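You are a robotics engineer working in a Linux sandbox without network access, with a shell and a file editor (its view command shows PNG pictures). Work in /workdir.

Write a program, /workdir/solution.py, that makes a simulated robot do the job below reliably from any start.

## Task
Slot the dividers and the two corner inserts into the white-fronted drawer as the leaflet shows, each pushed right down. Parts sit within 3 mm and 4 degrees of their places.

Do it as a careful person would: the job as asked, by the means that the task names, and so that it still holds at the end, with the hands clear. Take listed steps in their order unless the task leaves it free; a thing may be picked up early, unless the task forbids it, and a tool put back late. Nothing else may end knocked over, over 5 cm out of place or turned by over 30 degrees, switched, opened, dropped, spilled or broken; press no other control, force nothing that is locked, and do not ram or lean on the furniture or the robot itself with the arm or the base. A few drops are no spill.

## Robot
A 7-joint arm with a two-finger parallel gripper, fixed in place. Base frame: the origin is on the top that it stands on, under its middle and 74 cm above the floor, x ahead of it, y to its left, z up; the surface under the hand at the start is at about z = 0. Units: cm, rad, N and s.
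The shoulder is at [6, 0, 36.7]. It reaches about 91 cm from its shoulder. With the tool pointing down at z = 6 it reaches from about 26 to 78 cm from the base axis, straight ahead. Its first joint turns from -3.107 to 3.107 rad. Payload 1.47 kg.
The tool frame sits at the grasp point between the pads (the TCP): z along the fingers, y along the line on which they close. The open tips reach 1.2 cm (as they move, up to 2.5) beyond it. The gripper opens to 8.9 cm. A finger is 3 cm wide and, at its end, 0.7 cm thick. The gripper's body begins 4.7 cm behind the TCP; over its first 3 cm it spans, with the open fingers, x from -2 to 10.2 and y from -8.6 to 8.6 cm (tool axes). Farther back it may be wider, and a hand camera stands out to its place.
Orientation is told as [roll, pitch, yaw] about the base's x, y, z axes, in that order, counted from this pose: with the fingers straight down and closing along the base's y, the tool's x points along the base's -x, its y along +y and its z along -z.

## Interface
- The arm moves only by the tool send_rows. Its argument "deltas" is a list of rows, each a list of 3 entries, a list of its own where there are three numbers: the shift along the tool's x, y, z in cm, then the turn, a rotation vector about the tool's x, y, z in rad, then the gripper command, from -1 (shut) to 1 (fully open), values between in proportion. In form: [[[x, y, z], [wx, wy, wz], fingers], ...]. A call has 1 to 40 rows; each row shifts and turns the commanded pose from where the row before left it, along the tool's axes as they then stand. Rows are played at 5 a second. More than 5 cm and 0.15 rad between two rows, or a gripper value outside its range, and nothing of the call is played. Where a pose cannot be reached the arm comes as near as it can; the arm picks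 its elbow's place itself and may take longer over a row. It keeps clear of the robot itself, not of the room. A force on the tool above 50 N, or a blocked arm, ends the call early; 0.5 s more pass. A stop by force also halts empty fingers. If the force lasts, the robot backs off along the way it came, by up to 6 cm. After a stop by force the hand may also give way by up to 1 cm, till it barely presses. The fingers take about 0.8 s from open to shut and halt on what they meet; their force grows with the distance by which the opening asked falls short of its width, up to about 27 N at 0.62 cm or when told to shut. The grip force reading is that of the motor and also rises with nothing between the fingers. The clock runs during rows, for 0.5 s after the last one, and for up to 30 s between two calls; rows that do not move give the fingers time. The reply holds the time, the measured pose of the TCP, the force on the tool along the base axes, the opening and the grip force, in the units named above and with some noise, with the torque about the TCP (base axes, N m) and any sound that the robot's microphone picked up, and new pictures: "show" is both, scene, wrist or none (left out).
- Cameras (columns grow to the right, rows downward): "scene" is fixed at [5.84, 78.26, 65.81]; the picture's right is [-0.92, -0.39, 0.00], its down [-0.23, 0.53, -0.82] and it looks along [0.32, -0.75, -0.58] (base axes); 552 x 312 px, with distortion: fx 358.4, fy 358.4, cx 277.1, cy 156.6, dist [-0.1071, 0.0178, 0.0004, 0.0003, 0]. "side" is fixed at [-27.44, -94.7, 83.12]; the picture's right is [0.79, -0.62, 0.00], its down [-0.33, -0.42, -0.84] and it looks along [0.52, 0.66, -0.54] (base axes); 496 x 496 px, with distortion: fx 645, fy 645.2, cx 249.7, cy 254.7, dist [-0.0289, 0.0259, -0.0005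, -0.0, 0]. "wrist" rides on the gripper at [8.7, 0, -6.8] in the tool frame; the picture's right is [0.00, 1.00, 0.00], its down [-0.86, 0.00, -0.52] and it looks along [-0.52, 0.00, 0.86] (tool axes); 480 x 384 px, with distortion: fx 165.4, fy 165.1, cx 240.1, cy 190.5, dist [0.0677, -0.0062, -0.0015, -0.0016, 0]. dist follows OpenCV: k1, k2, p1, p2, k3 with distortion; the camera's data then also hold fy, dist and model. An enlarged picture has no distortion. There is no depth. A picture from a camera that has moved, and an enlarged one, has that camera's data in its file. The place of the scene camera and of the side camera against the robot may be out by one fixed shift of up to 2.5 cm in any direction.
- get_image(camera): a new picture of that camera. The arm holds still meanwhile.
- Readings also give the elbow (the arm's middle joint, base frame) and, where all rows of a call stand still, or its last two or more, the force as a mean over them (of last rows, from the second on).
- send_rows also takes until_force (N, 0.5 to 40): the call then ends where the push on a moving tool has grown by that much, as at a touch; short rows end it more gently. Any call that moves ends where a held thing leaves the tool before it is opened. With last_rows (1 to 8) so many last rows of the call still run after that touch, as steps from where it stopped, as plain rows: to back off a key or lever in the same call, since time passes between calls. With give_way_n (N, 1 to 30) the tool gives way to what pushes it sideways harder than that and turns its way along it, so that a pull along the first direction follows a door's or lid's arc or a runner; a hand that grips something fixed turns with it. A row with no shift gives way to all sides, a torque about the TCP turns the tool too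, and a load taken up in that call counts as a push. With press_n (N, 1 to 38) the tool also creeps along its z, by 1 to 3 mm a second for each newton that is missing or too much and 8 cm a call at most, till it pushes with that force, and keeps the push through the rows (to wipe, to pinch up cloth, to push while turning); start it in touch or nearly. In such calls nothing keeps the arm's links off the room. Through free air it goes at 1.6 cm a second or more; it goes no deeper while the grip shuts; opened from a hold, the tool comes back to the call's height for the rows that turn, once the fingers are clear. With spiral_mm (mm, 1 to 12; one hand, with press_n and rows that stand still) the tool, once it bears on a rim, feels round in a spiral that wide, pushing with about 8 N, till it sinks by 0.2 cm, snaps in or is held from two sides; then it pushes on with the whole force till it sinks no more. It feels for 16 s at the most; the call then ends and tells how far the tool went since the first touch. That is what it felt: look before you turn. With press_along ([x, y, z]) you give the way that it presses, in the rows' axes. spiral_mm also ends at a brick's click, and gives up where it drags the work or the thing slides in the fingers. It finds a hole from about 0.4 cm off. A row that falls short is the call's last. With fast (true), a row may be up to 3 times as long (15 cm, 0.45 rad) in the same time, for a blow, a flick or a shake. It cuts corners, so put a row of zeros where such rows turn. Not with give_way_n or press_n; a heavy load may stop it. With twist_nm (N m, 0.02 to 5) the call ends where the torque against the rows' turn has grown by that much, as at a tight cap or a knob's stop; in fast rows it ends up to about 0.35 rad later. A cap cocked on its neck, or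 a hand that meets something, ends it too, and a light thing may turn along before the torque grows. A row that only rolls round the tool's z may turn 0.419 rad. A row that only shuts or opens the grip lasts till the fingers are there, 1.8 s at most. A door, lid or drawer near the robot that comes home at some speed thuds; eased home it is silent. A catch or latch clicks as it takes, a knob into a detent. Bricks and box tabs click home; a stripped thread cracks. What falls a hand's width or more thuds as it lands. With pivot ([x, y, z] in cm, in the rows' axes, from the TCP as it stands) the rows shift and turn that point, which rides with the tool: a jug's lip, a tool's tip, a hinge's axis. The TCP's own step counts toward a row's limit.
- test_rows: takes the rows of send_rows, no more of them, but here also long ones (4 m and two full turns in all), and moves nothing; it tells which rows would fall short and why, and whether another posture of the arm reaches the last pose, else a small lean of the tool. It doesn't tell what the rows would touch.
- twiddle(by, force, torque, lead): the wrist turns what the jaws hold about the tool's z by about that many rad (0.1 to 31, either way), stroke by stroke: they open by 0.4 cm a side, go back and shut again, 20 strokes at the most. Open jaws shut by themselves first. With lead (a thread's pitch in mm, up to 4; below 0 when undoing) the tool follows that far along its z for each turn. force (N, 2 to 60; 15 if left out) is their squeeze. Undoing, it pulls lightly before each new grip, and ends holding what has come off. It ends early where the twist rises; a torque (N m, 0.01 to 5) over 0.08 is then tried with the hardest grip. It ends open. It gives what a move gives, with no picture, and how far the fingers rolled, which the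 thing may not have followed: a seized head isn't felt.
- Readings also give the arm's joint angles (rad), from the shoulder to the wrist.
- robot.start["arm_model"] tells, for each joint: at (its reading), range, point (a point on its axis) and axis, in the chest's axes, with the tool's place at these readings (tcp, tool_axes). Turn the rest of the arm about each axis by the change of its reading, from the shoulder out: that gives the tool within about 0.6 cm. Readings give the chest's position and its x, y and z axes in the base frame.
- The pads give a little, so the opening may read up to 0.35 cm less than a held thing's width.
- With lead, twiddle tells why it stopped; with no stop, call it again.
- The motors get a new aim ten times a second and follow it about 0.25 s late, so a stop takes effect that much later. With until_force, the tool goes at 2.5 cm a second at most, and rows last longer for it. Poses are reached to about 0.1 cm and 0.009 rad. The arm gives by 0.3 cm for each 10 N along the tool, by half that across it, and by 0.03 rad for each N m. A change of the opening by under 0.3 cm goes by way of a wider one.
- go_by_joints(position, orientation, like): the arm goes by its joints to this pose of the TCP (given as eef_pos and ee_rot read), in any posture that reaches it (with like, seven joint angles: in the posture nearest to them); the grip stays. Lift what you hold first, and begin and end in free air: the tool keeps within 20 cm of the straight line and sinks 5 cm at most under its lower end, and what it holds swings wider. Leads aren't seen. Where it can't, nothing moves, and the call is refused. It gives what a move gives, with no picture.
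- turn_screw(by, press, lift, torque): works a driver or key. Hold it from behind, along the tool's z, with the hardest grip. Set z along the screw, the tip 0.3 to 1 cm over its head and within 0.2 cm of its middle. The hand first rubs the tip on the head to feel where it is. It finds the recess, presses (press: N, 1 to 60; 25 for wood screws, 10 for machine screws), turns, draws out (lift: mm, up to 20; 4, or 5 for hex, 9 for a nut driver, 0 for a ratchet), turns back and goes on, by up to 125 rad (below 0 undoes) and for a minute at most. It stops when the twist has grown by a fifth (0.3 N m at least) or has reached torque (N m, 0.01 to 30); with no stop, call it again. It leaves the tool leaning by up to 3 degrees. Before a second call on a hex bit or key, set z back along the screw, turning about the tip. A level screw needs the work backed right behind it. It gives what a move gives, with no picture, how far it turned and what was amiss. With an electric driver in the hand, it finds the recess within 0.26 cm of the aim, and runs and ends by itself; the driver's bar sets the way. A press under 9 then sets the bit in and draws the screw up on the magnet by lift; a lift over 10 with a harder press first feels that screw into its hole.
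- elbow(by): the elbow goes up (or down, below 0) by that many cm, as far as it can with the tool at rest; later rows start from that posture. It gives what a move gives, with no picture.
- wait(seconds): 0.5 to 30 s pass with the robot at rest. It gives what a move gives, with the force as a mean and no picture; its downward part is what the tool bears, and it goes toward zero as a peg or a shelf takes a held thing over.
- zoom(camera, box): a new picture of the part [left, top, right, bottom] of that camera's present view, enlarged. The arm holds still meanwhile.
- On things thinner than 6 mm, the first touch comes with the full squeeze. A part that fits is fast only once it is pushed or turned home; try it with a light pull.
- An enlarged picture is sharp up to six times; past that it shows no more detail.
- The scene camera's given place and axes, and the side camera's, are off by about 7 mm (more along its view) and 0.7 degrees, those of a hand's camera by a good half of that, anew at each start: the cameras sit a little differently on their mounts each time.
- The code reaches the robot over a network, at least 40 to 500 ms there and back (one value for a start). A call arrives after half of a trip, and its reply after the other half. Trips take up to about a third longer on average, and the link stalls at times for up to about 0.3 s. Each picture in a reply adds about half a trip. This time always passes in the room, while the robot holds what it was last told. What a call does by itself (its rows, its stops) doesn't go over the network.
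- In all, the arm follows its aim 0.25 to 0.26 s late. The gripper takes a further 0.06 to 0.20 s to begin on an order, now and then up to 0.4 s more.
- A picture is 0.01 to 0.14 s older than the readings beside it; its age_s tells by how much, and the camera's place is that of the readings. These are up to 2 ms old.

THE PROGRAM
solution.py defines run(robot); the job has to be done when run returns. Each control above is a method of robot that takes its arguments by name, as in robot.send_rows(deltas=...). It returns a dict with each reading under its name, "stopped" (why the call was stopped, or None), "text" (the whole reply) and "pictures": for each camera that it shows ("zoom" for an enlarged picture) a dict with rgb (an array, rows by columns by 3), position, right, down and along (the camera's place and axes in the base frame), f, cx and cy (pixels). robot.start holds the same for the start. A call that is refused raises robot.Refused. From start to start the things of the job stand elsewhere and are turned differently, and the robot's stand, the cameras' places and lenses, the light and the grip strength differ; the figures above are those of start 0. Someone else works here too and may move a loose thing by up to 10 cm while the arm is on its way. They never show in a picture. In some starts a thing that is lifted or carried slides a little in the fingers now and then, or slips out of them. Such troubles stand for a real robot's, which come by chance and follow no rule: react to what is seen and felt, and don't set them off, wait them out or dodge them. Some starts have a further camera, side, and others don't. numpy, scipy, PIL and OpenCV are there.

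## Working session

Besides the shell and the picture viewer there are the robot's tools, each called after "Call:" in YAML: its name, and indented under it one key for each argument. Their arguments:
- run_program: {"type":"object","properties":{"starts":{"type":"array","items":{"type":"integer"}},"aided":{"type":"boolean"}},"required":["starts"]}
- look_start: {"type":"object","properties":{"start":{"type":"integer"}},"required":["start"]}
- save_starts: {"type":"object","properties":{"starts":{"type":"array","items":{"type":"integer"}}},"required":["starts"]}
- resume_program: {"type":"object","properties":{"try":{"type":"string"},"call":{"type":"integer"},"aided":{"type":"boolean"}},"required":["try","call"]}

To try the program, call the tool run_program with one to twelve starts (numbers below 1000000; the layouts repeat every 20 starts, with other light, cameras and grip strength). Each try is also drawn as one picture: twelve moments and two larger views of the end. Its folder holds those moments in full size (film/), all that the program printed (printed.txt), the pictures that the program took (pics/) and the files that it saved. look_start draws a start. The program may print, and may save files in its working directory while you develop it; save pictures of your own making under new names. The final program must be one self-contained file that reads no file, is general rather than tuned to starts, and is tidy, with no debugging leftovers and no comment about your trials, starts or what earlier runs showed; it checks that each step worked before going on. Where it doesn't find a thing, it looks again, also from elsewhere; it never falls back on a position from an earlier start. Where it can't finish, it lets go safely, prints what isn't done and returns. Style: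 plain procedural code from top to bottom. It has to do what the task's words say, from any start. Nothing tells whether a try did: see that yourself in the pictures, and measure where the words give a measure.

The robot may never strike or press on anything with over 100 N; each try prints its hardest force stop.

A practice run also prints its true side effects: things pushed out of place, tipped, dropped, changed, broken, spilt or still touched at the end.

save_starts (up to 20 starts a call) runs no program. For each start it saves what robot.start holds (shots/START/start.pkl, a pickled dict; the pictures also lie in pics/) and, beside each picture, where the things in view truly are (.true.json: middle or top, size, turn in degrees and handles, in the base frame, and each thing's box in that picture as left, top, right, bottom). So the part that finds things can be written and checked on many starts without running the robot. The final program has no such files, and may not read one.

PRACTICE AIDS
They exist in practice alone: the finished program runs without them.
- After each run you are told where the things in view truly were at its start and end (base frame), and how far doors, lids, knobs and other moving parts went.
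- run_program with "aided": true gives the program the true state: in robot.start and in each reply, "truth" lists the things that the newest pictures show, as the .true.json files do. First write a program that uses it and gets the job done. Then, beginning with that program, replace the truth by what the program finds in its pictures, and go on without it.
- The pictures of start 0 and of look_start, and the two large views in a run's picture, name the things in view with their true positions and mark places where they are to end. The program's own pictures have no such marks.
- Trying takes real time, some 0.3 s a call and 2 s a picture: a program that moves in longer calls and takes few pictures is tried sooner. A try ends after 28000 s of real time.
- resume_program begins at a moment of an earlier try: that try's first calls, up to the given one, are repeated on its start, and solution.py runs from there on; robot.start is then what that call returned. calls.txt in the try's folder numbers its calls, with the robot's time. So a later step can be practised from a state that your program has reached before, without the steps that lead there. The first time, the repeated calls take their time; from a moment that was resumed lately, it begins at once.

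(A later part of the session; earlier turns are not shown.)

Call:
run_program:
  starts: [21,22,23,24,25,26,27,28,29,30,31,32]
  aided: true

```text
start 21: the program ran to its end; ended at 659 s after 337 calls; force stops 0; side effects: none; picture: runs/015_start21/film.png
truly, at the start (base frame, cm): lengthwise divider middle [33.5, 4.8, 3.7], turned 0.0 degrees; lengthwise divider middle [33.5, 10.0, 3.7], turned 0.0 degrees; lengthwise divider middle [33.5, 15.2, 3.7], turned 0.0 degrees; long cross divider middle [33.5, -40.8, 3.7], turned 0.0 degrees; medium cross divider middle [26.7, -46.0, 3.7], turned 0.0 degrees; medium cross divider middle [26.7, -51.2, 3.7], turned 0.0 degrees; short cross divider middle [44.0, -46.0, 3.7], turned 0.0 degrees; short cross divider middle [44.0, -51.2, 3.7], turned 0.0 degrees; corner insert middle [47.0, 21.6, 4.0], turned -124.0 degrees; corner insert middle [35.6, -60.6, 4.0], turned 99.0 degrees; maple drawer box middle [33.5, -18.0, 5.0], turned -90.0 degrees; drawer job board middle [33.5, -18.0, 1.0], turned -90.0 degrees; drawer leaflet middle [61.8, -18.0, 13.3], turned -90.0 degrees
truly, at the end (base frame, cm): lengthwise divider middle [34.4, -25.5, 4.5], turned 0.0 degrees; lengthwise divider middle [34.4, -18.0, 4.5], turned 0.0 degrees; lengthwise divider middle [34.3, -10.5, 4.5], turned 0.0 degrees; long cross divider middle [33.5, -40.8, 3.7], turned 0.0 degrees; medium cross divider middle [26.7, -46.0, 3.7], turned 0.0 degrees; medium cross divider middle [26.7, -51.2, 3.7], turned 0.0 degrees; short cross divider middle [28.3, -7.3, 4.5], turned -90.0 degrees; short cross divider middle [34.4, -28.8, 4.5], turned 90.0 degrees; corner insert middle [43.2, -6.7, 4.8], turned -88.0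 degrees; corner insert middle [43.5, -29.5, 4.8], turned -90.0 degrees; maple drawer box middle [33.5, -18.0, 5.0], turned -90.0 degrees; drawer job board middle [33.5, -18.0, 1.0], turned -90.0 degrees; drawer leaflet middle [61.8, -18.0, 13.3], turned -90.0 degrees
the long part won't go in
the medium part won't go in
the medium part won't go in

start 22: the program ran to its end; ended at 758 s after 423 calls; force stops 0; side effects: none; picture: runs/015_start22/film.png
truly, at the start (base frame, cm): lengthwise divider middle [33.5, 24.8, 3.7], turned 0.0 degrees; lengthwise divider middle [33.5, 30.0, 3.7], turned 0.0 degrees; lengthwise divider middle [33.5, 35.2, 3.7], turned 0.0 degrees; long cross divider middle [33.5, -20.8, 3.7], turned 0.0 degrees; medium cross divider middle [26.7, -26.0, 3.7], turned 0.0 degrees; medium cross divider middle [26.7, -31.2, 3.7], turned 0.0 degrees; short cross divider middle [44.0, -26.0, 3.7], turned 0.0 degrees; short cross divider middle [44.0, -31.2, 3.7], turned 0.0 degrees; corner insert middle [38.5, 42.2, 4.0], turned 0.0 degrees; corner insert middle [41.2, -40.4, 4.0], turned -92.0 degrees; maple drawer box middle [33.4, 2.0, 5.0], turned -90.0 degrees; drawer job board middle [33.5, 2.0, 1.0], turned -90.0 degrees; drawer leaflet middle [61.8, 0.4, 13.3], turned -90.0 degrees; crew t-shirt middle [23.0, 61.7, 4.6]; washing tray middle [37.0, 63.5, 2.5], turned -90.0 degrees
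truly, at the end (base frame, cm): lengthwise divider middle [34.3, -5.5, 4.5], turned 0.0 degrees; lengthwise divider middle [34.3, 2.0, 4.5], turned 0.0 degrees; lengthwise divider middle [34.3, 9.6, 4.5], turned 0.0 degrees; long cross divider middle [40.3, 2.0, 4.5], turned 90.0 degrees; medium cross divider middle [34.4, 9.1, 4.5], turned -90.0 degrees; medium cross divider middle [28.3, -5.0, 4.5], turned 90.0 degrees; short cross divider middle [28.4, 12.9, 4.5], turned -90.0 degrees; short cross divider middle [34.4, -8.8, 4.5], turned 90.0 degrees; corner insert middle [43.3, 13.4, 4.8], turned -90.0 degrees; corner insert middle [43.5, -9.3, 4.8], turned -90.0 degrees; maple drawer box middle [33.5, 2.0, 5.0], turned -90.0 degrees; drawer job board middle [33.5, 2.0, 1.0], turned -90.0 degrees; drawer leaflet middle [61.8, 0.4, 13.3], turned -90.0 degrees

start 23: the program ran to its end; ended at 558 s after 308 calls; force stops 0; side effects: none; picture: runs/015_start23/film.png
truly, at the start (base frame, cm): lengthwise divider middle [33.5, 9.8, 3.7], turned 0.0 degrees; lengthwise divider middle [33.5, 15.0, 3.7], turned 0.0 degrees; lengthwise divider middle [33.5, 20.2, 3.7], turned 0.0 degrees; long cross divider middle [33.5, -35.8, 3.7], turned 0.0 degrees; medium cross divider middle [26.7, -41.0, 3.7], turned 0.0 degrees; medium cross divider middle [26.7, -46.2, 3.7], turned 0.0 degrees; short cross divider middle [44.0, -41.0, 3.7], turned 0.0 degrees; short cross divider middle [44.0, -46.2, 3.7], turned 0.0 degrees; corner insert middle [38.3, 25.6, 4.0], turned 160.0 degrees; corner insert middle [41.2, -53.1, 4.0], turned -178.0 degrees; crew t-shirt middle [50.9, 50.3, 4.6]; crew t-shirt middle [23.0, 46.7, 4.6]; washing tray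 middle [37.0, 48.5, 2.5], turned -90.0 degrees
truly, at the end (base frame, cm): lengthwise divider middle [34.4, -20.5, 4.5], turned 0.0 degrees; lengthwise divider middle [34.4, -12.9, 4.5], turned 0.0 degrees; lengthwise divider middle [34.4, -5.5, 4.5], turned 0.0 degrees; long cross divider middle [40.3, -13.0, 4.5], turned 90.0 degrees; medium cross divider middle [34.3, -5.9, 4.5], turned -90.0 degrees; medium cross divider middle [28.3, -20.0, 4.5], turned 90.0 degrees; short cross divider middle [28.3, -2.2, 4.5], turned -90.0 degrees; short cross divider middle [34.4, -23.8, 4.5], turned 90.0 degrees; corner insert middle [43.5, -1.5, 4.8], turned 91.0 degrees; corner insert middle [43.5, -24.5, 4.8], turned -88.0 degrees; maple drawer box middle [33.5, -13.0, 5.0], turned -90.0 degrees; drawer job board middle [33.5, -13.0, 1.0], turned -90.0 degrees; drawer leaflet middle [61.8, -13.0, 13.3], turned -90.0 degrees

start 24: the program ran to its end; ended at 633 s after 318 calls; force stops 0; side effects: none; picture: runs/015_start24/film.png
truly, at the start (base frame, cm): lengthwise divider middle [33.5, 19.8, 3.7], turned 0.0 degrees; lengthwise divider middle [33.5, 25.0, 3.7], turned 0.0 degrees; lengthwise divider middle [33.5, 30.2, 3.7], turned 0.0 degrees; long cross divider middle [33.5, -25.8, 3.7], turned 0.0 degrees; medium cross divider middle [26.7, -31.0, 3.7], turned 0.0 degrees; medium cross divider middle [26.7, -36.2, 3.7], turned 0.0 degrees; short cross divider middle [44.0, -31.0, 3.7], turned 0.0 degrees; short cross divider middle [44.0, -36.2, 3.7], turned 0.0 degrees; corner insert middle [38.5, 37.2, 4.0], turned 0.0 degrees; corner insert middle [38.5, -43.2, 4.0], turned 0.0 degrees; maple drawer box middle [33.5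, -3.0, 5.0], turned -90.0 degrees; drawer job board middle [33.5, -3.0, 1.0], turned -90.0 degrees; drawer leaflet middle [61.8, -3.0, 13.3], turned -90.0 degrees
truly, at the end (base frame, cm): lengthwise divider middle [34.3, -10.5, 4.5], turned 0.0 degrees; lengthwise divider middle [34.4, -3.0, 4.5], turned 0.0 degrees; lengthwise divider middle [34.3, 4.5, 4.5], turned 0.0 degrees; long cross divider middle [40.3, -3.0, 4.5], turned 90.0 degrees; medium cross divider middle [34.3, 4.0, 4.5], turned -90.0 degrees; medium cross divider middle [28.3, -10.1, 4.5], turned 90.0 degrees; short cross divider middle [28.3, 7.8, 4.5], turned -90.0 degrees; short cross divider middle [34.4, -13.8, 4.5], turned 90.0 degrees; corner insert middle [45.7, 35.3, 4.0], turned -2.0 degrees; corner insert middle [43.6, -14.5, 4.8], turned 89.0 degrees; maple drawer box middle [33.5, -3.0, 5.0], turned -90.0 degrees; drawer job board middle [33.5, -3.0, 1.0], turned -90.0 degrees; drawer leaflet middle [61.8, -3.0, 13.3], turned -90.0 degrees
no grasp

start 25: the program ran to its end; ended at 732 s after 350 calls; force stops 0; side effects: none; picture: runs/015_start25/film.png
truly, at the start (base frame, cm): lengthwise divider middle [33.5, 4.8, 3.7], turned 0.0 degrees; lengthwise divider middle [33.5, 10.0, 3.7], turned 0.0 degrees; lengthwise divider middle [33.5, 15.2, 3.7], turned 0.0 degrees; long cross divider middle [33.5, -40.8, 3.7], turned 0.0 degrees; medium cross divider middle [26.7, -46.0, 3.7], turned 0.0 degrees; medium cross divider middle [26.7, -51.2, 3.7], turned 0.0 degrees; short cross divider middle [44.0, -46.0, 3.7], turned 0.0 degrees; short cross divider middle [44.0, -51.2, 3.7], turned 0.0 degrees; corner insert middle [40.6, 21.3,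 4.0], turned 71.0 degrees; corner insert middle [39.6, -60.2, 4.0], turned -42.0 degrees; drawer leaflet middle [62.2, -17.9, 13.3], turned -91.0 degrees; maple drawer box middle [33.5, -18.0, 5.0], turned -90.0 degrees; drawer job board middle [33.5, -18.0, 1.0], turned -90.0 degrees
truly, at the end (base frame, cm): lengthwise divider middle [34.3, -25.5, 4.5], turned 0.0 degrees; lengthwise divider middle [34.3, -18.0, 4.5], turned 0.0 degrees; lengthwise divider middle [34.3, -10.5, 4.5], turned 0.0 degrees; long cross divider middle [40.4, -18.0, 4.5], turned 90.0 degrees; medium cross divider middle [34.3, -11.0, 4.5], turned -90.0 degrees; medium cross divider middle [28.3, -25.1, 4.5], turned 90.0 degrees; short cross divider middle [28.3, -7.2, 4.5], turned -90.0 degrees; short cross divider middle [34.3, -28.8, 4.5], turned 90.0 degrees; corner insert middle [43.6, -6.8, 4.8], turned 90.0 degrees; corner insert middle [43.6, -29.3, 4.8], turned 90.0 degrees; maple drawer box middle [33.5, -18.0, 5.0], turned -90.0 degrees; drawer job board middle [33.5, -18.0, 1.0], turned -90.0 degrees; drawer leaflet middle [62.2, -17.9, 13.3], turned -91.0 degrees

start 26: the program ran to its end; ended at 631 s after 296 calls; force stops 0; side effects: none; picture: runs/015_start26/film.png
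truly, at the start (base frame, cm): lengthwise divider middle [33.5, 14.8, 3.7], turned 0.0 degrees; lengthwise divider middle [33.5, 20.0, 3.7], turned 0.0 degrees; lengthwise divider middle [33.5, 25.2, 3.7], turned 0.0 degrees; long cross divider middle [33.5, -30.8, 3.7], turned 0.0 degrees; medium cross divider middle [26.7, -36.0, 3.7], turned 0.0 degrees; medium cross divider middle [26.7, -41.2, 3.7], turned 0.0 degrees; short cross divider middle [44.0, -36.0, 3.7], turned 0.0 degrees; short cross divider middle [44.0, -41.2, 3.7], turned 0.0 degrees; corner insert middle [46.5, 32.4, 4.0], turned -146.0 degrees; corner insert middle [41.4, -47.3, 4.0], turned 78.0 degrees; maple drawer box middle [33.5, -8.0, 5.0], turned -90.0 degrees; drawer job board middle [33.5, -8.0, 1.0], turned -90.0 degrees; drawer leaflet middle [61.8, -8.0, 13.3], turned -90.0 degrees
truly, at the end (base frame, cm): lengthwise divider middle [34.3, -15.5, 4.5], turned 0.0 degrees; lengthwise divider middle [34.3, -8.0, 4.5], turned 0.0 degrees; lengthwise divider middle [34.3, -0.5, 4.5], turned 0.0 degrees; long cross divider middle [40.3, -8.0, 4.5], turned 90.0 degrees; medium cross divider middle [34.3, -1.0, 4.5], turned -90.0 degrees; medium cross divider middle [28.3, -15.0, 4.5], turned 90.0 degrees; short cross divider middle [28.3, 2.7, 4.5], turned -90.0 degrees; short cross divider middle [34.3, -18.8, 4.5], turned 90.0 degrees; corner insert middle [43.5, 3.2, 4.8], turned 90.0 degrees; corner insert middle [43.4, -19.5, 4.8], turned 89.0 degrees; maple drawer box middle [33.5, -8.0, 5.0], turned -90.0 degrees; drawer job board middle [33.5, -8.0, 1.0], turned -90.0 degrees; drawer leaflet middle [61.8, -8.0, 13.3], turned -90.0 degrees

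start 27: the program ran to its end; ended at 759 s after 421 calls; force stops 0; side effects: none; picture: runs/015_start27/film.png
truly, at the start (base frame, cm): lengthwise divider middle [33.5, 14.8, 3.7], turned 0.0 degrees; lengthwise divider middle [33.5, 20.0, 3.7], turned 0.0 degrees; lengthwise divider middle [33.5, 25.2, 3.7], turned 0.0 degrees; long cross divider middle [33.5, -30.8, 3.7], turned 0.0 degrees; medium cross divider middle [26.7, -36.0, 3.7], turned 0.0 degrees; medium cross divider middle [26.7, -41.2, 3.7], turned 0.0 degrees; short cross divider middle [44.0, -36.0, 3.7], turned 0.0 degrees; short cross divider middle [44.0, -41.2, 3.7], turned 0.0 degrees; corner insert middle [45.3, 31.2, 4.0], turned 115.0 degrees; corner insert middle [38.5, -48.2, 4.0], turned 0.0 degrees; drawer leaflet middle [61.8, -8.0, 13.3], turned -90.0 degrees; maple drawer box middle [33.5, -8.0, 5.0], turned -90.0 degrees; drawer job board middle [33.5, -8.0, 1.0], turned -90.0 degrees
truly, at the end (base frame, cm): lengthwise divider middle [34.3, -15.5, 4.5], turned 0.0 degrees; lengthwise divider middle [34.4, -8.0, 4.5], turned 0.0 degrees; lengthwise divider middle [34.3, -0.5, 4.5], turned 0.0 degrees; long cross divider middle [40.3, -8.1, 4.5], turned 90.0 degrees; medium cross divider middle [28.4, -26.6, 3.4], turned 4.0 degrees; medium cross divider middle [28.3, -15.1, 4.5], turned 90.0 degrees; short cross divider middle [28.3, 2.7, 4.5], turned -90.0 degrees; short cross divider middle [34.4, -18.8, 4.5], turned 90.0 degrees; corner insert middle [43.5, 3.3, 4.8], turned 90.0 degrees; corner insert middle [43.5, -19.3, 4.8], turned 90.0 degrees; maple drawer box middle [33.5, -8.0, 5.0], turned -90.0 degrees; drawer job board middle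 [33.5, -8.0, 1.0], turned -90.0 degrees; drawer leaflet middle [61.8, -8.0, 13.3], turned -90.0 degrees
no grasp

start 28: the program ran to its end; ended at 998 s after 496 calls; force stops 0; side effects: none; picture: runs/015_start28/film.png
truly, at the start (base frame, cm): lengthwise divider middle [33.5, 24.8, 3.7], turned 0.0 degrees; lengthwise divider middle [33.5, 30.0, 3.7], turned 0.0 degrees; lengthwise divider middle [33.5, 35.2, 3.7], turned 0.0 degrees; long cross divider middle [33.5, -20.8, 3.7], turned 0.0 degrees; medium cross divider middle [26.7, -26.0, 3.7], turned 0.0 degrees; medium cross divider middle [26.7, -31.2, 3.7], turned 0.0 degrees; short cross divider middle [44.0, -26.0, 3.7], turned 0.0 degrees; short cross divider middle [44.0, -31.2, 3.7], turned 0.0 degrees; corner insert middle [42.8, 42.9, 4.0], turned -70.0 degrees; corner insert middle [38.5, -38.2, 4.0], turned 0.0 degrees; crew t-shirt middle [50.9, 65.3, 4.6]; crew t-shirt middle [23.0, 61.7, 4.6]; washing tray middle [37.0, 63.5, 2.5], turned -90.0 degrees; maple drawer box middle [33.4, 2.0, 5.0], turned -90.0 degrees; drawer leaflet middle [62.1, 2.5, 13.3], turned -89.0 degrees
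truly, at the end (base frame, cm): lengthwise divider middle [34.4, -5.5, 4.5], turned 0.0 degrees; lengthwise divider middle [34.4, 2.0, 4.5], turned 0.0 degrees; lengthwise divider middle [34.3, 9.5, 4.5], turned 0.0 degrees; long cross divider middle [33.5, -20.8, 3.7], turned 0.0 degrees; medium cross divider middle [26.7, -26.0, 3.7], turned 0.0 degrees; medium cross divider middle [28.3, -5.1, 4.5], turned 90.0 degrees; short cross divider middle [28.3, 12.7, 4.5], turned -90.0 degrees; short cross divider middle [34.3, -8.8, 4.5], turned 89.0 degrees; corner insert middle [43.3, 13.5, 4.8], turned -89.0 degrees; corner insert middle [38.5, -38.2, 4.0], turned 0.0 degrees; maple drawer box middle [33.5, 2.0, 5.0], turned -90.0 degrees; drawer job board middle [33.5, 2.0, 1.0], turned -90.0 degrees; drawer leaflet middle [62.1, 2.5, 13.3], turned -89.0 degrees
the long part won't go in
the medium part won't go in
the teal part won't go in

start 29: the program ran to its end; ended at 643 s after 314 calls; force stops 0; side effects: none; picture: runs/015_start29/film.png
truly, at the start (base frame, cm): lengthwise divider middle [33.5, 24.8, 3.7], turned 0.0 degrees; lengthwise divider middle [33.5, 30.0, 3.7], turned 0.0 degrees; lengthwise divider middle [33.5, 35.2, 3.7], turned 0.0 degrees; long cross divider middle [33.5, -20.8, 3.7], turned 0.0 degrees; medium cross divider middle [26.7, -26.0, 3.7], turned 0.0 degrees; medium cross divider middle [26.7, -31.2, 3.7], turned 0.0 degrees; short cross divider middle [44.0, -26.0, 3.7], turned 0.0 degrees; short cross divider middle [44.0, -31.2, 3.7], turned 0.0 degrees; corner insert middle [45.4, 41.5, 4.0], turned 154.0 degrees; corner insert middle [35.6, -36.9, 4.0], turned -151.0 degrees; drawer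 leaflet middle [62.1, 2.5, 13.3], turned -90.0 degrees; maple drawer box middle [33.4, 2.0, 5.0], turned -90.0 degrees; drawer job board middle [33.5, 2.0, 1.0], turned -90.0 degrees
truly, at the end (base frame, cm): lengthwise divider middle [34.3, -5.5, 4.5], turned 0.0 degrees; lengthwise divider middle [34.3, 2.0, 4.5], turned 0.0 degrees; lengthwise divider middle [34.2, 9.5, 4.5], turned 0.0 degrees; long cross divider middle [40.3, 2.1, 4.5], turned 90.0 degrees; medium cross divider middle [34.3, 9.0, 4.5], turned -90.0 degrees; medium cross divider middle [28.3, -5.1, 4.5], turned 90.0 degrees; short cross divider middle [28.2, 12.8, 4.5], turned -91.0 degrees; short cross divider middle [34.3, -8.8, 4.5], turned 91.0 degrees; corner insert middle [43.6, 13.4, 4.8], turned 90.0 degrees; corner insert middle [43.6, -9.5, 4.8], turned -90.0 degrees; maple drawer box middle [33.5, 2.0, 5.0], turned -90.0 degrees; drawer job board middle [33.5, 2.0, 1.0], turned -90.0 degrees; drawer leaflet middle [62.1, 2.5, 13.3], turned -90.0 degrees

start 30: the program ran to its end; ended at 711 s after 390 calls; force stops 0; side effects: none; picture: runs/015_start30/film.png
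truly, at the start (base frame, cm): lengthwise divider middle [33.5, 4.8, 3.7], turned 0.0 degrees; lengthwise divider middle [33.5, 10.0, 3.7], turned 0.0 degrees; lengthwise divider middle [33.5, 15.2, 3.7], turned 0.0 degrees; long cross divider middle [33.5, -40.8, 3.7], turned 0.0 degrees; medium cross divider middle [26.7, -46.0, 3.7], turned 0.0 degrees; medium cross divider middle [26.7, -51.2, 3.7], turned 0.0 degrees; short cross divider middle [44.0, -46.0, 3.7], turned 0.0 degrees; short cross divider middle [44.0, -51.2, 3.7], turned 0.0 degrees; corner insert middle [35.2, 21.9, 4.0], turned 26.0 degrees; corner insert middle [36.2, -59.2, 4.0], turned -171.0 degrees; drawer leaflet middle [61.8, -18.0, 13.3], turned -90.0 degrees; maple drawer box middle [33.5, -18.0, 5.0], turned -90.0 degrees; drawer job board middle [33.5, -18.0, 1.0], turned -90.0 degrees
truly, at the end (base frame, cm): lengthwise divider middle [33.5, 4.8, 3.7], turned 0.0 degrees; lengthwise divider middle [33.5, 10.0, 3.7], turned 0.0 degrees; lengthwise divider middle [34.3, -10.5, 4.5], turned 0.0 degrees; long cross divider middle [40.3, -17.9, 4.5], turned 90.0 degrees; medium cross divider middle [34.4, -11.0, 4.5], turned -90.0 degrees; medium cross divider middle [28.3, -25.0, 4.5], turned 90.0 degrees; short cross divider middle [28.3, -7.3, 4.5], turned -90.0 degrees; short cross divider middle [34.3, -28.9, 4.5], turned 90.0 degrees; corner insert middle [43.5, -6.6, 4.8], turned -92.0 degrees; corner insert middle [43.3, -29.5, 4.8], turned -90.0 degrees; maple drawer box middle [33.5, -18.0, 5.0], turned -90.0 degrees; drawer job board middle [33.5, -18.0, 1.0], turned -90.0 degrees; drawer leaflet middle [61.8, -18.0, 13.3], turned -90.0 degrees
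the lengthwise part won't go in
the lengthwise part won't go in

start 31: the program ran to its end; ended at 648 s after 361 calls; force stops 0; side effects: none; picture: runs/015_start31/film.png
truly, at the start (base frame, cm): lengthwise divider middle [33.5, 14.8, 3.7], turned 0.0 degrees; lengthwise divider middle [33.5, 20.0, 3.7], turned 0.0 degrees; lengthwise divider middle [33.5, 25.2, 3.7], turned 0.0 degrees; long cross divider middle [33.5, -30.8, 3.7], turned 0.0 degrees; medium cross divider middle [26.7, -36.0, 3.7], turned 0.0 degrees; medium cross divider middle [26.7, -41.2, 3.7], turned 0.0 degrees; short cross divider middle [44.0, -36.0, 3.7], turned 0.0 degrees; short cross divider middle [44.0, -41.2, 3.7], turned 0.0 degrees; corner insert middle [36.2, 31.7, 4.0], turned 73.0 degrees; corner insert middle [40.6, -47.4, 4.0], turned 13.0 degrees; drawer leaflet middle [62.5, -8.8, 13.3], turned -91.0 degrees; maple drawer box middle [33.5, -8.0, 5.0], turned -90.0 degrees; drawer job board middle [33.5, -8.0, 1.0], turned -90.0 degrees
truly, at the end (base frame, cm): lengthwise divider middle [34.4, -15.5, 4.5], turned 0.0 degrees; lengthwise divider middle [34.4, -7.9, 4.5], turned 0.0 degrees; lengthwise divider middle [34.3, -0.4, 4.5], turned 0.0 degrees; long cross divider middle [40.3, -8.0, 4.5], turned 90.0 degrees; medium cross divider middle [34.3, -0.9, 4.5], turned -90.0 degrees; medium cross divider middle [28.4, -15.0, 4.5], turned 90.0 degrees; short cross divider middle [28.3, 2.9, 4.5], turned -90.0 degrees; short cross divider middle [34.3, -18.8, 4.5], turned 89.0 degrees; corner insert middle [43.5, 3.4, 4.8], turned 89.0 degrees; corner insert middle [43.5, -19.4, 4.8], turned 91.0 degrees; maple drawer box middle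 [33.5, -8.0, 5.0], turned -90.0 degrees; drawer job board middle [33.5, -8.0, 1.0], turned -90.0 degrees; drawer leaflet middle [62.5, -8.8, 13.3], turned -91.0 degrees

start 32: the program ran to its end; ended at 590 s after 292 calls; force stops 0; side effects: none; picture: runs/015_start32/film.png
truly, at the start (base frame, cm): lengthwise divider middle [33.5, 19.8, 3.7], turned 0.0 degrees; lengthwise divider middle [33.5, 25.0, 3.7], turned 0.0 degrees; lengthwise divider middle [33.5, 30.2, 3.7], turned 0.0 degrees; long cross divider middle [33.5, -25.8, 3.7], turned 0.0 degrees; medium cross divider middle [26.7, -31.0, 3.7], turned 0.0 degrees; medium cross divider middle [26.7, -36.2, 3.7], turned 0.0 degrees; short cross divider middle [44.0, -31.0, 3.7], turned 0.0 degrees; short cross divider middle [44.0, -36.2, 3.7], turned 0.0 degrees; corner insert middle [36.2, 38.6, 4.0], turned -167.0 degrees; corner insert middle [36.9, -41.5, 4.0], turned 161.0 degrees; drawer leaflet middle [62.4, -4.3, 13.3], turned -89.0 degrees; maple drawer box middle [33.5, -3.0, 5.0], turned -90.0 degrees; drawer job board middle [33.5, -3.0, 1.0], turned -90.0 degrees
truly, at the end (base frame, cm): lengthwise divider middle [34.3, -10.5, 4.5], turned 0.0 degrees; lengthwise divider middle [34.3, -3.0, 4.5], turned 0.0 degrees; lengthwise divider middle [34.3, 4.6, 4.5], turned 0.0 degrees; long cross divider middle [40.3, -3.0, 4.5], turned 90.0 degrees; medium cross divider middle [34.3, 4.1, 4.5], turned -90.0 degrees; medium cross divider middle [28.3, -10.0, 4.5], turned 90.0 degrees; short cross divider middle [28.3, 7.8, 4.5], turned -90.0 degrees; short cross divider middle [34.3, -13.8, 4.5], turned 90.0 degrees; corner insert middle [36.2, 38.6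, 4.0], turned -167.0 degrees; corner insert middle [43.3, -14.3, 4.8], turned -90.0 degrees; maple drawer box middle [33.5, -3.0, 5.0], turned -90.0 degrees; drawer job board middle [33.5, -3.0, 1.0], turned -90.0 degrees; drawer leaflet middle [62.4, -4.3, 13.3], turned -89.0 degrees
no grasp
```

```bash
cd /workdir; cat > s1.sh <<'E'
#!/bin/bash
# summary of notable events: s1.sh RUN
for d in runs/$1_start*; do echo "== ${d#runs/}"; grep -E "LOST|EMPTY|BLOCKED|STUCK|MOVED|search|VERDICT|DROP|Error|! (send|go_)" $d/log.txt | sed 's/stopped in row//; s/the commanded pose is now.*\[\] //' | cut -c1-${2:-170} | awk '!s[substr($0,1,12)]++ || s[substr($0,1,12)]<='${3:-3}; done
E
chmod +x s1.sh; ./s1.sh 015 150 2; grep -h "refused" runs/015*/log.txt | wc -l
```

```text
== 015_start21
STUCK the long part won't go in
STUCK the medium part won't go in
STUCK the medium part won't go in
VERDICT [('long', (array([ -6.76, -22.74,  -0.78]), 0)), ('medium', (array([ -7.58, -35.  ,  -0.78]), 0)), ('medium', (array([ -1.55, -20.91,  -0.78])
== 015_start22
     ! send_rows 293.5 [31.09, -11.7, 14.86] F [-0.2, -0.8, -0.2] op 0.59  ["row 10 (row 10: the arm would meet the robot's body; short by 2.4 cm and 
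  LOST 0.59 [31.09, -11.7, 14.86] 293.5
  search False 0.54 at [33.  -2.6  6.1] ypr [ 0 -6  3] err [ 0.1   0.22 -0.99] true yaw 0 tilt 16
  search True 0.56 at [32.6 -2.7  7.2] ypr [ -1 -15   0] err [-0.3   0.08  0.13] true yaw 0 tilt 16
VERDICT ok 757.7
== 015_start23
VERDICT ok 557.7
== 015_start24
  EMPTY 0.0
  search False 0.95 at [45.8 35.3  4.3] ypr [-128  -86  125] err [ 0.1  -0.    0.31] true yaw -2 tilt 0
STUCK no grasp
VERDICT [('white', (array([  0.1 , -22.89,  -0.03]), 0))] 632.3
== 015_start25
VERDICT ok 731.8
== 015_start26
VERDICT ok 630.8
== 015_start27
     ! send_rows 222.4 [33.96, 9.84, 15.01] F [0.0, 0.2, 0.0] op 0.02  10: the held thing left the tool; the commanded pose is [] []
  LOST 0.02 [33.96, 9.84, 15.01] 222.4
  search False 0.72 at [33.7 21.   4.4] ypr [-180    1   -1] err [ 0.12 -0.01 -0.25] true yaw 0 tilt 0
     ! send_rows 391.9 [31.45, -19.82, 14.93] F [0.1, -0.5, 0.2] op 0.03  12: the held thing left the tool; the commanded pose is [] []
  LOST 0.03 [31.45, -19.82, 14.93] 391.9
  search False 0.61 at [ 29.2 -25.4   3.4] ypr [-179   -2    7] err [0.79 1.2  0.03] true yaw 4 tilt 31
  search True 0.52 at [ 28.3 -26.2   3.3] ypr [  5   3 -23] err [-0.08  0.36 -0.12] true yaw 4 tilt 31
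STUCK no grasp
VERDICT [('medium', (array([ -5.95, -14.05,  -0.  ]), 0))] 758.9
== 015_start28
STUCK the long part won't go in
STUCK the medium part won't go in
  search False 0.12 at [ 40.  -44.   13.3] ypr [-28  57  67] err [ 13.34 -12.82   9.59] true yaw 0 tilt 0
  search True 0.37 at [ 26.9 -31.1   3.7] ypr [ 0  1 -1] err [ 0.18  0.09 -0.02] true yaw 0 tilt 0
  search False 0.38 at [ 44.2 -26.1   3.7] ypr [0 0 0] err [ 0.17 -0.07 -0.03] true yaw 0 tilt 0
STUCK the teal part won't go in
     ! send_rows 903.1 [43.4, 28.27, 16.04] F [1.9, -2.2, 0.9] op 0.0  10: the held thing left the tool; the commanded pose is [] ['heard: thud']
  LOST 0.0 [43.4, 28.27, 16.04] 903.1
VERDICT [('long', (array([ -6.83, -22.73,  -0.77]), 0)), ('medium', (array([ -6.03, -14.09,   0.03]), 0)), ('teal', (array([-0.18, 22.97, -0.02]), 0))
== 015_start29
VERDICT ok 642.1
== 015_start30
STUCK the lengthwise part won't go in
STUCK the lengthwise part won't go in
VERDICT [('lengthwise', (array([-0.04, 15.04, -0.03]), 0)), ('lengthwise', (array([-0.04,  7.54, -0.03]), 0))] 711.4
== 015_start31
  EMPTY 0.01
  search False 1.05 at [ 35.3 -46.5   4. ] ypr [11 -3 -4] err [ 0.14 -0.08 -0.04] true yaw 11 tilt 0
VERDICT ok 647.4
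== 015_start32
STUCK no grasp
VERDICT [('white', (array([ -0.16, -22.71,  -0.04]), 0))] 589.5
26
```

```bash
cd /workdir; grep -A7 "^long" runs/015_start21/log.txt | head -7 | cut -c1-150; grep -A4 -E "^(long|teal)" runs/015_start28/log.txt | grep -v "^--" | awk 'NR<6||NR>22&&NR<27'| cut -c1-150;  grep -A4 -E "^lengthwise" runs/015_start30/log.txt | head -5 | cut -c1-150; grep -A3 "^white" runs/015_start32/log.txt | cut -c1-150; echo; grep -h refused runs/015*/log.txt | cut -c16-110 | sort | uniq | head -30; python3 - <<'E'
import glob,re,numpy as np
for f in sorted(glob.glob('/workdir/runs/015*/log.txt')):
    t=open(f).read()
    c=np.array([[float(x) for x in m] for m in re.findall(r'confirm (\d) (\S+) (\S+)',t)])
    fo=np.array([[float(x) for x in m] for m in re.findall(r'found \w+ (\S+) (\S+)',t)])
    print(f[-19:-8],'confirm score min/med',c[:,1].min(),np.median(c[:,1]),'share',c[:,2].min(),np.median(c[:,2]),'found',fo.min(0),'drawer',min(float(x) for x in re.findall(r'  drawer \[.*\] \S+ (\S+)',t)),re.findall(r'\ndrawer .* (\S+)\n',t))
E
```

```text
long 241.6
  confirm 1 0.3 0.69 at [ 33.4 -40.9   3.7] ypr [0 0 0] err [-0.07 -0.06 -0.02] true yaw 0 tilt 0
  hover 0.08 0.0 90.0 253.6
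  confirm 2 0.07 0.69 at [ 33.5 -40.9   3.7] ypr [0 0 0] err [ 0.   -0.05 -0.02] true yaw 0 tilt 0
long 253.6
  confirm 1 0.33 0.71 at [ 33.4 -40.9   3.7] ypr [0 0 0] err [-0.05 -0.06 -0.02] true yaw 0 tilt 0
  hover 0.08 0.0 90.0 265.1
long 245.1
  confirm 1 0.19 0.63 at [ 33.5 -20.8   3.7] ypr [0 0 0] err [-0.02  0.01 -0.03] true yaw 0 tilt 0
  hover 0.1 0.0 90.0 265.0
  confirm 2 0.06 0.73 at [ 33.5 -20.8   3.7] ypr [0 0 0] err [ 0.05 -0.   -0.03] true yaw 0 tilt 0
long 265.0
  confirm 1 0.43 0.81 at [ 38.3 -38.6   2.9] ypr [0 1 1] err [-0.19 -0.35 -1.09] true yaw 0 tilt 0
  hover 0.07 -0.0 90.0 830.4
  confirm 2 0.85 0.7 at [ 38.6 -38.2   4. ] ypr [0 0 0] err [ 0.11 -0.03  0.02] true yaw 0 tilt 0
teal 830.4
lengthwise 53.9
  confirm 1 0.42 0.71 at [33.6  4.8  3.7] ypr [180   0   0] err [0.05 0.01 0.03] true yaw 0 tilt 0
  hover 0.16 -0.0 0.0 102.1
  confirm 2 0.13 0.78 at [33.6  4.8  3.7] ypr [180   0   0] err [0.06 0.01 0.03] true yaw 0 tilt 0
lengthwise 102.1
white 551.7
  confirm 4 1.16 0.92 at [36.2 38.6  4. ] ypr [-167    0    0] err [-0.04  0.04  0.04] true yaw -167 tilt 0
STUCK no grasp
     ! refused [38.  12.8 24. ] [ 2.08  1.18 -1.91  2.51  1.08  1.44 -0.46] [ 2.02  0.64 -1.2   2.18  0.76  0.79  0.34] it found no way there; nothing

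[ 28.79 -20.7   17.5 ] [-1.97 -0.9   1.23  2.86  1.39  1.07 -1.82] [-1.49 -0.67  1.1   2.58  0.
[ 29.89 -17.03  17.5 ] [-1.77 -1.01  1.22  2.92  1.44  1.11 -1.69] [-2.27 -0.58  1.5   2.62  0.
[ 34.22 -17.54  17.9 ] [-1.56 -1.06  1.51  2.85  1.35  0.68 -1.19] [-1.47 -0.41  1.02  2.65  0.
[ 34.44 -17.95  17.9 ] [-1.57 -0.91  1.5   2.85  1.27  0.54 -1.17] [-1.43 -0.34  0.97  2.64  0.
[ 34.47 -17.91  17.9 ] [-1.56 -0.91  1.5   2.85  1.26  0.54 -1.16] [-1.42 -0.34  0.97  2.64  0.
[29.47 28.57 17.5 ] [ 2.75  0.99 -1.6   2.65  1.18  0.78  0.22] [ 2.33  0.29 -1.33  2.71  1.59 
[29.72 29.99 17.5 ] [ 2.71  0.99 -1.57  2.6   1.16  0.79  0.24] [ 2.39  0.25 -1.35  2.68  1.54 
[32.16 22.07 19.9 ] [-0.38 -0.96  1.35  2.77  1.12  0.78  0.05] [ 0.11 -0.53  0.68  2.72  1.64 
[32.24 22.72 17.5 ] [-0.46 -1.07  1.49  2.74  1.3   0.84 -0.02] [-0.34 -0.71  0.89  2.72  0.7  
[32.34 22.39 19.9 ] [-0.39 -0.95  1.36  2.76  1.11  0.77  0.06] [ 0.14 -0.5   0.66  2.71  1.63 
[32.39 22.37 19.9 ] [-0.39 -0.95  1.36  2.76  1.11  0.77  0.05] [ 0.11 -0.51  0.69  2.71  1.63 
[33.52  9.99 16.  ] [ 2.22  1.05 -1.74  2.76  1.21  1.15 -0.5 ] [ 2.08  0.93 -1.79  2.77  0.43 
[33.56  4.83 16.  ] [-1.05 -1.12  1.38  2.8   1.23  1.21 -0.69] [-1.01 -0.82  0.81  2.46  0.56 
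[34.27  2.46 17.9 ] [-1.3  -0.9   1.17  2.86  1.34  1.32 -1.16] [-1.07 -0.54  0.86  2.78  0.88 
[34.34 16.63 17.5 ] [-0.55 -1.06  1.44  2.82  1.36  0.83 -0.25] [-0.39 -0.63  0.78  2.65  1.   
[34.35  2.05 17.9 ] [-1.33 -0.9   1.18  2.85  1.34  1.33 -1.18] [-1.   -0.52  0.78  2.77  0.84 
[34.49  2.09 17.9 ] [-1.33 -0.9   1.18  2.85  1.34  1.32 -1.17] [-1.1  -0.53  0.88  2.77  0.87 
[34.6  33.24 17.5 ] [-0.69 -0.96  1.67  2.42  1.13  0.77  0.21] [-0.61 -0.59  1.19  2.47  0.7  
[34.78 -0.72 17.5 ] [-1.07 -0.88  1.22  2.86  1.12  0.92 -0.8 ] [-0.08 -0.66  0.23  2.88  1.54 
[36.64 12.31 17.5 ] [-0.7  -0.99  1.42  2.83  1.38  0.78 -0.44] [-0.57 -0.33  0.6   2.52  0.68 
[38.  12.8 24. ] [ 2.08  1.18 -1.91  2.51  1.08  1.44 -0.46] [ 2.02  0.64 -1.2   2.18  0.76  0.
[38.6  27.95 18.9 ] [ 2.46  1.01 -1.5   2.54  1.27  0.63  0.02] [ 2.08  0.06 -1.36  2.58  1.71 
[38.63  5.18 27.21] [-0.98 -0.99  1.14  2.54  0.68  1.19  0.4 ] [-1.07 -1.2   1.52  2.62  0.84 
[39.1 28.3 18.9] [ 2.43  1.01 -1.49  2.52  1.27  0.63  0.02] [ 2.05  0.06 -1.33  2.57  1.71 -0.
[39.16  8.01 36.73] [-0.4  -0.97  0.66  2.67  0.44  0.93  0.37] [-1.07 -1.2   1.52  2.62  0.84 
[39.83 28.12 18.9 ] [ 2.4   1.02 -1.49  2.5   1.27  0.64  0.02] [ 2.07  0.06 -1.36  2.56  1.67 Traceback (most recent call last):
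  File "<stdin>", line 5, in <module>
ValueError: could not convert string to float: 'way'
```

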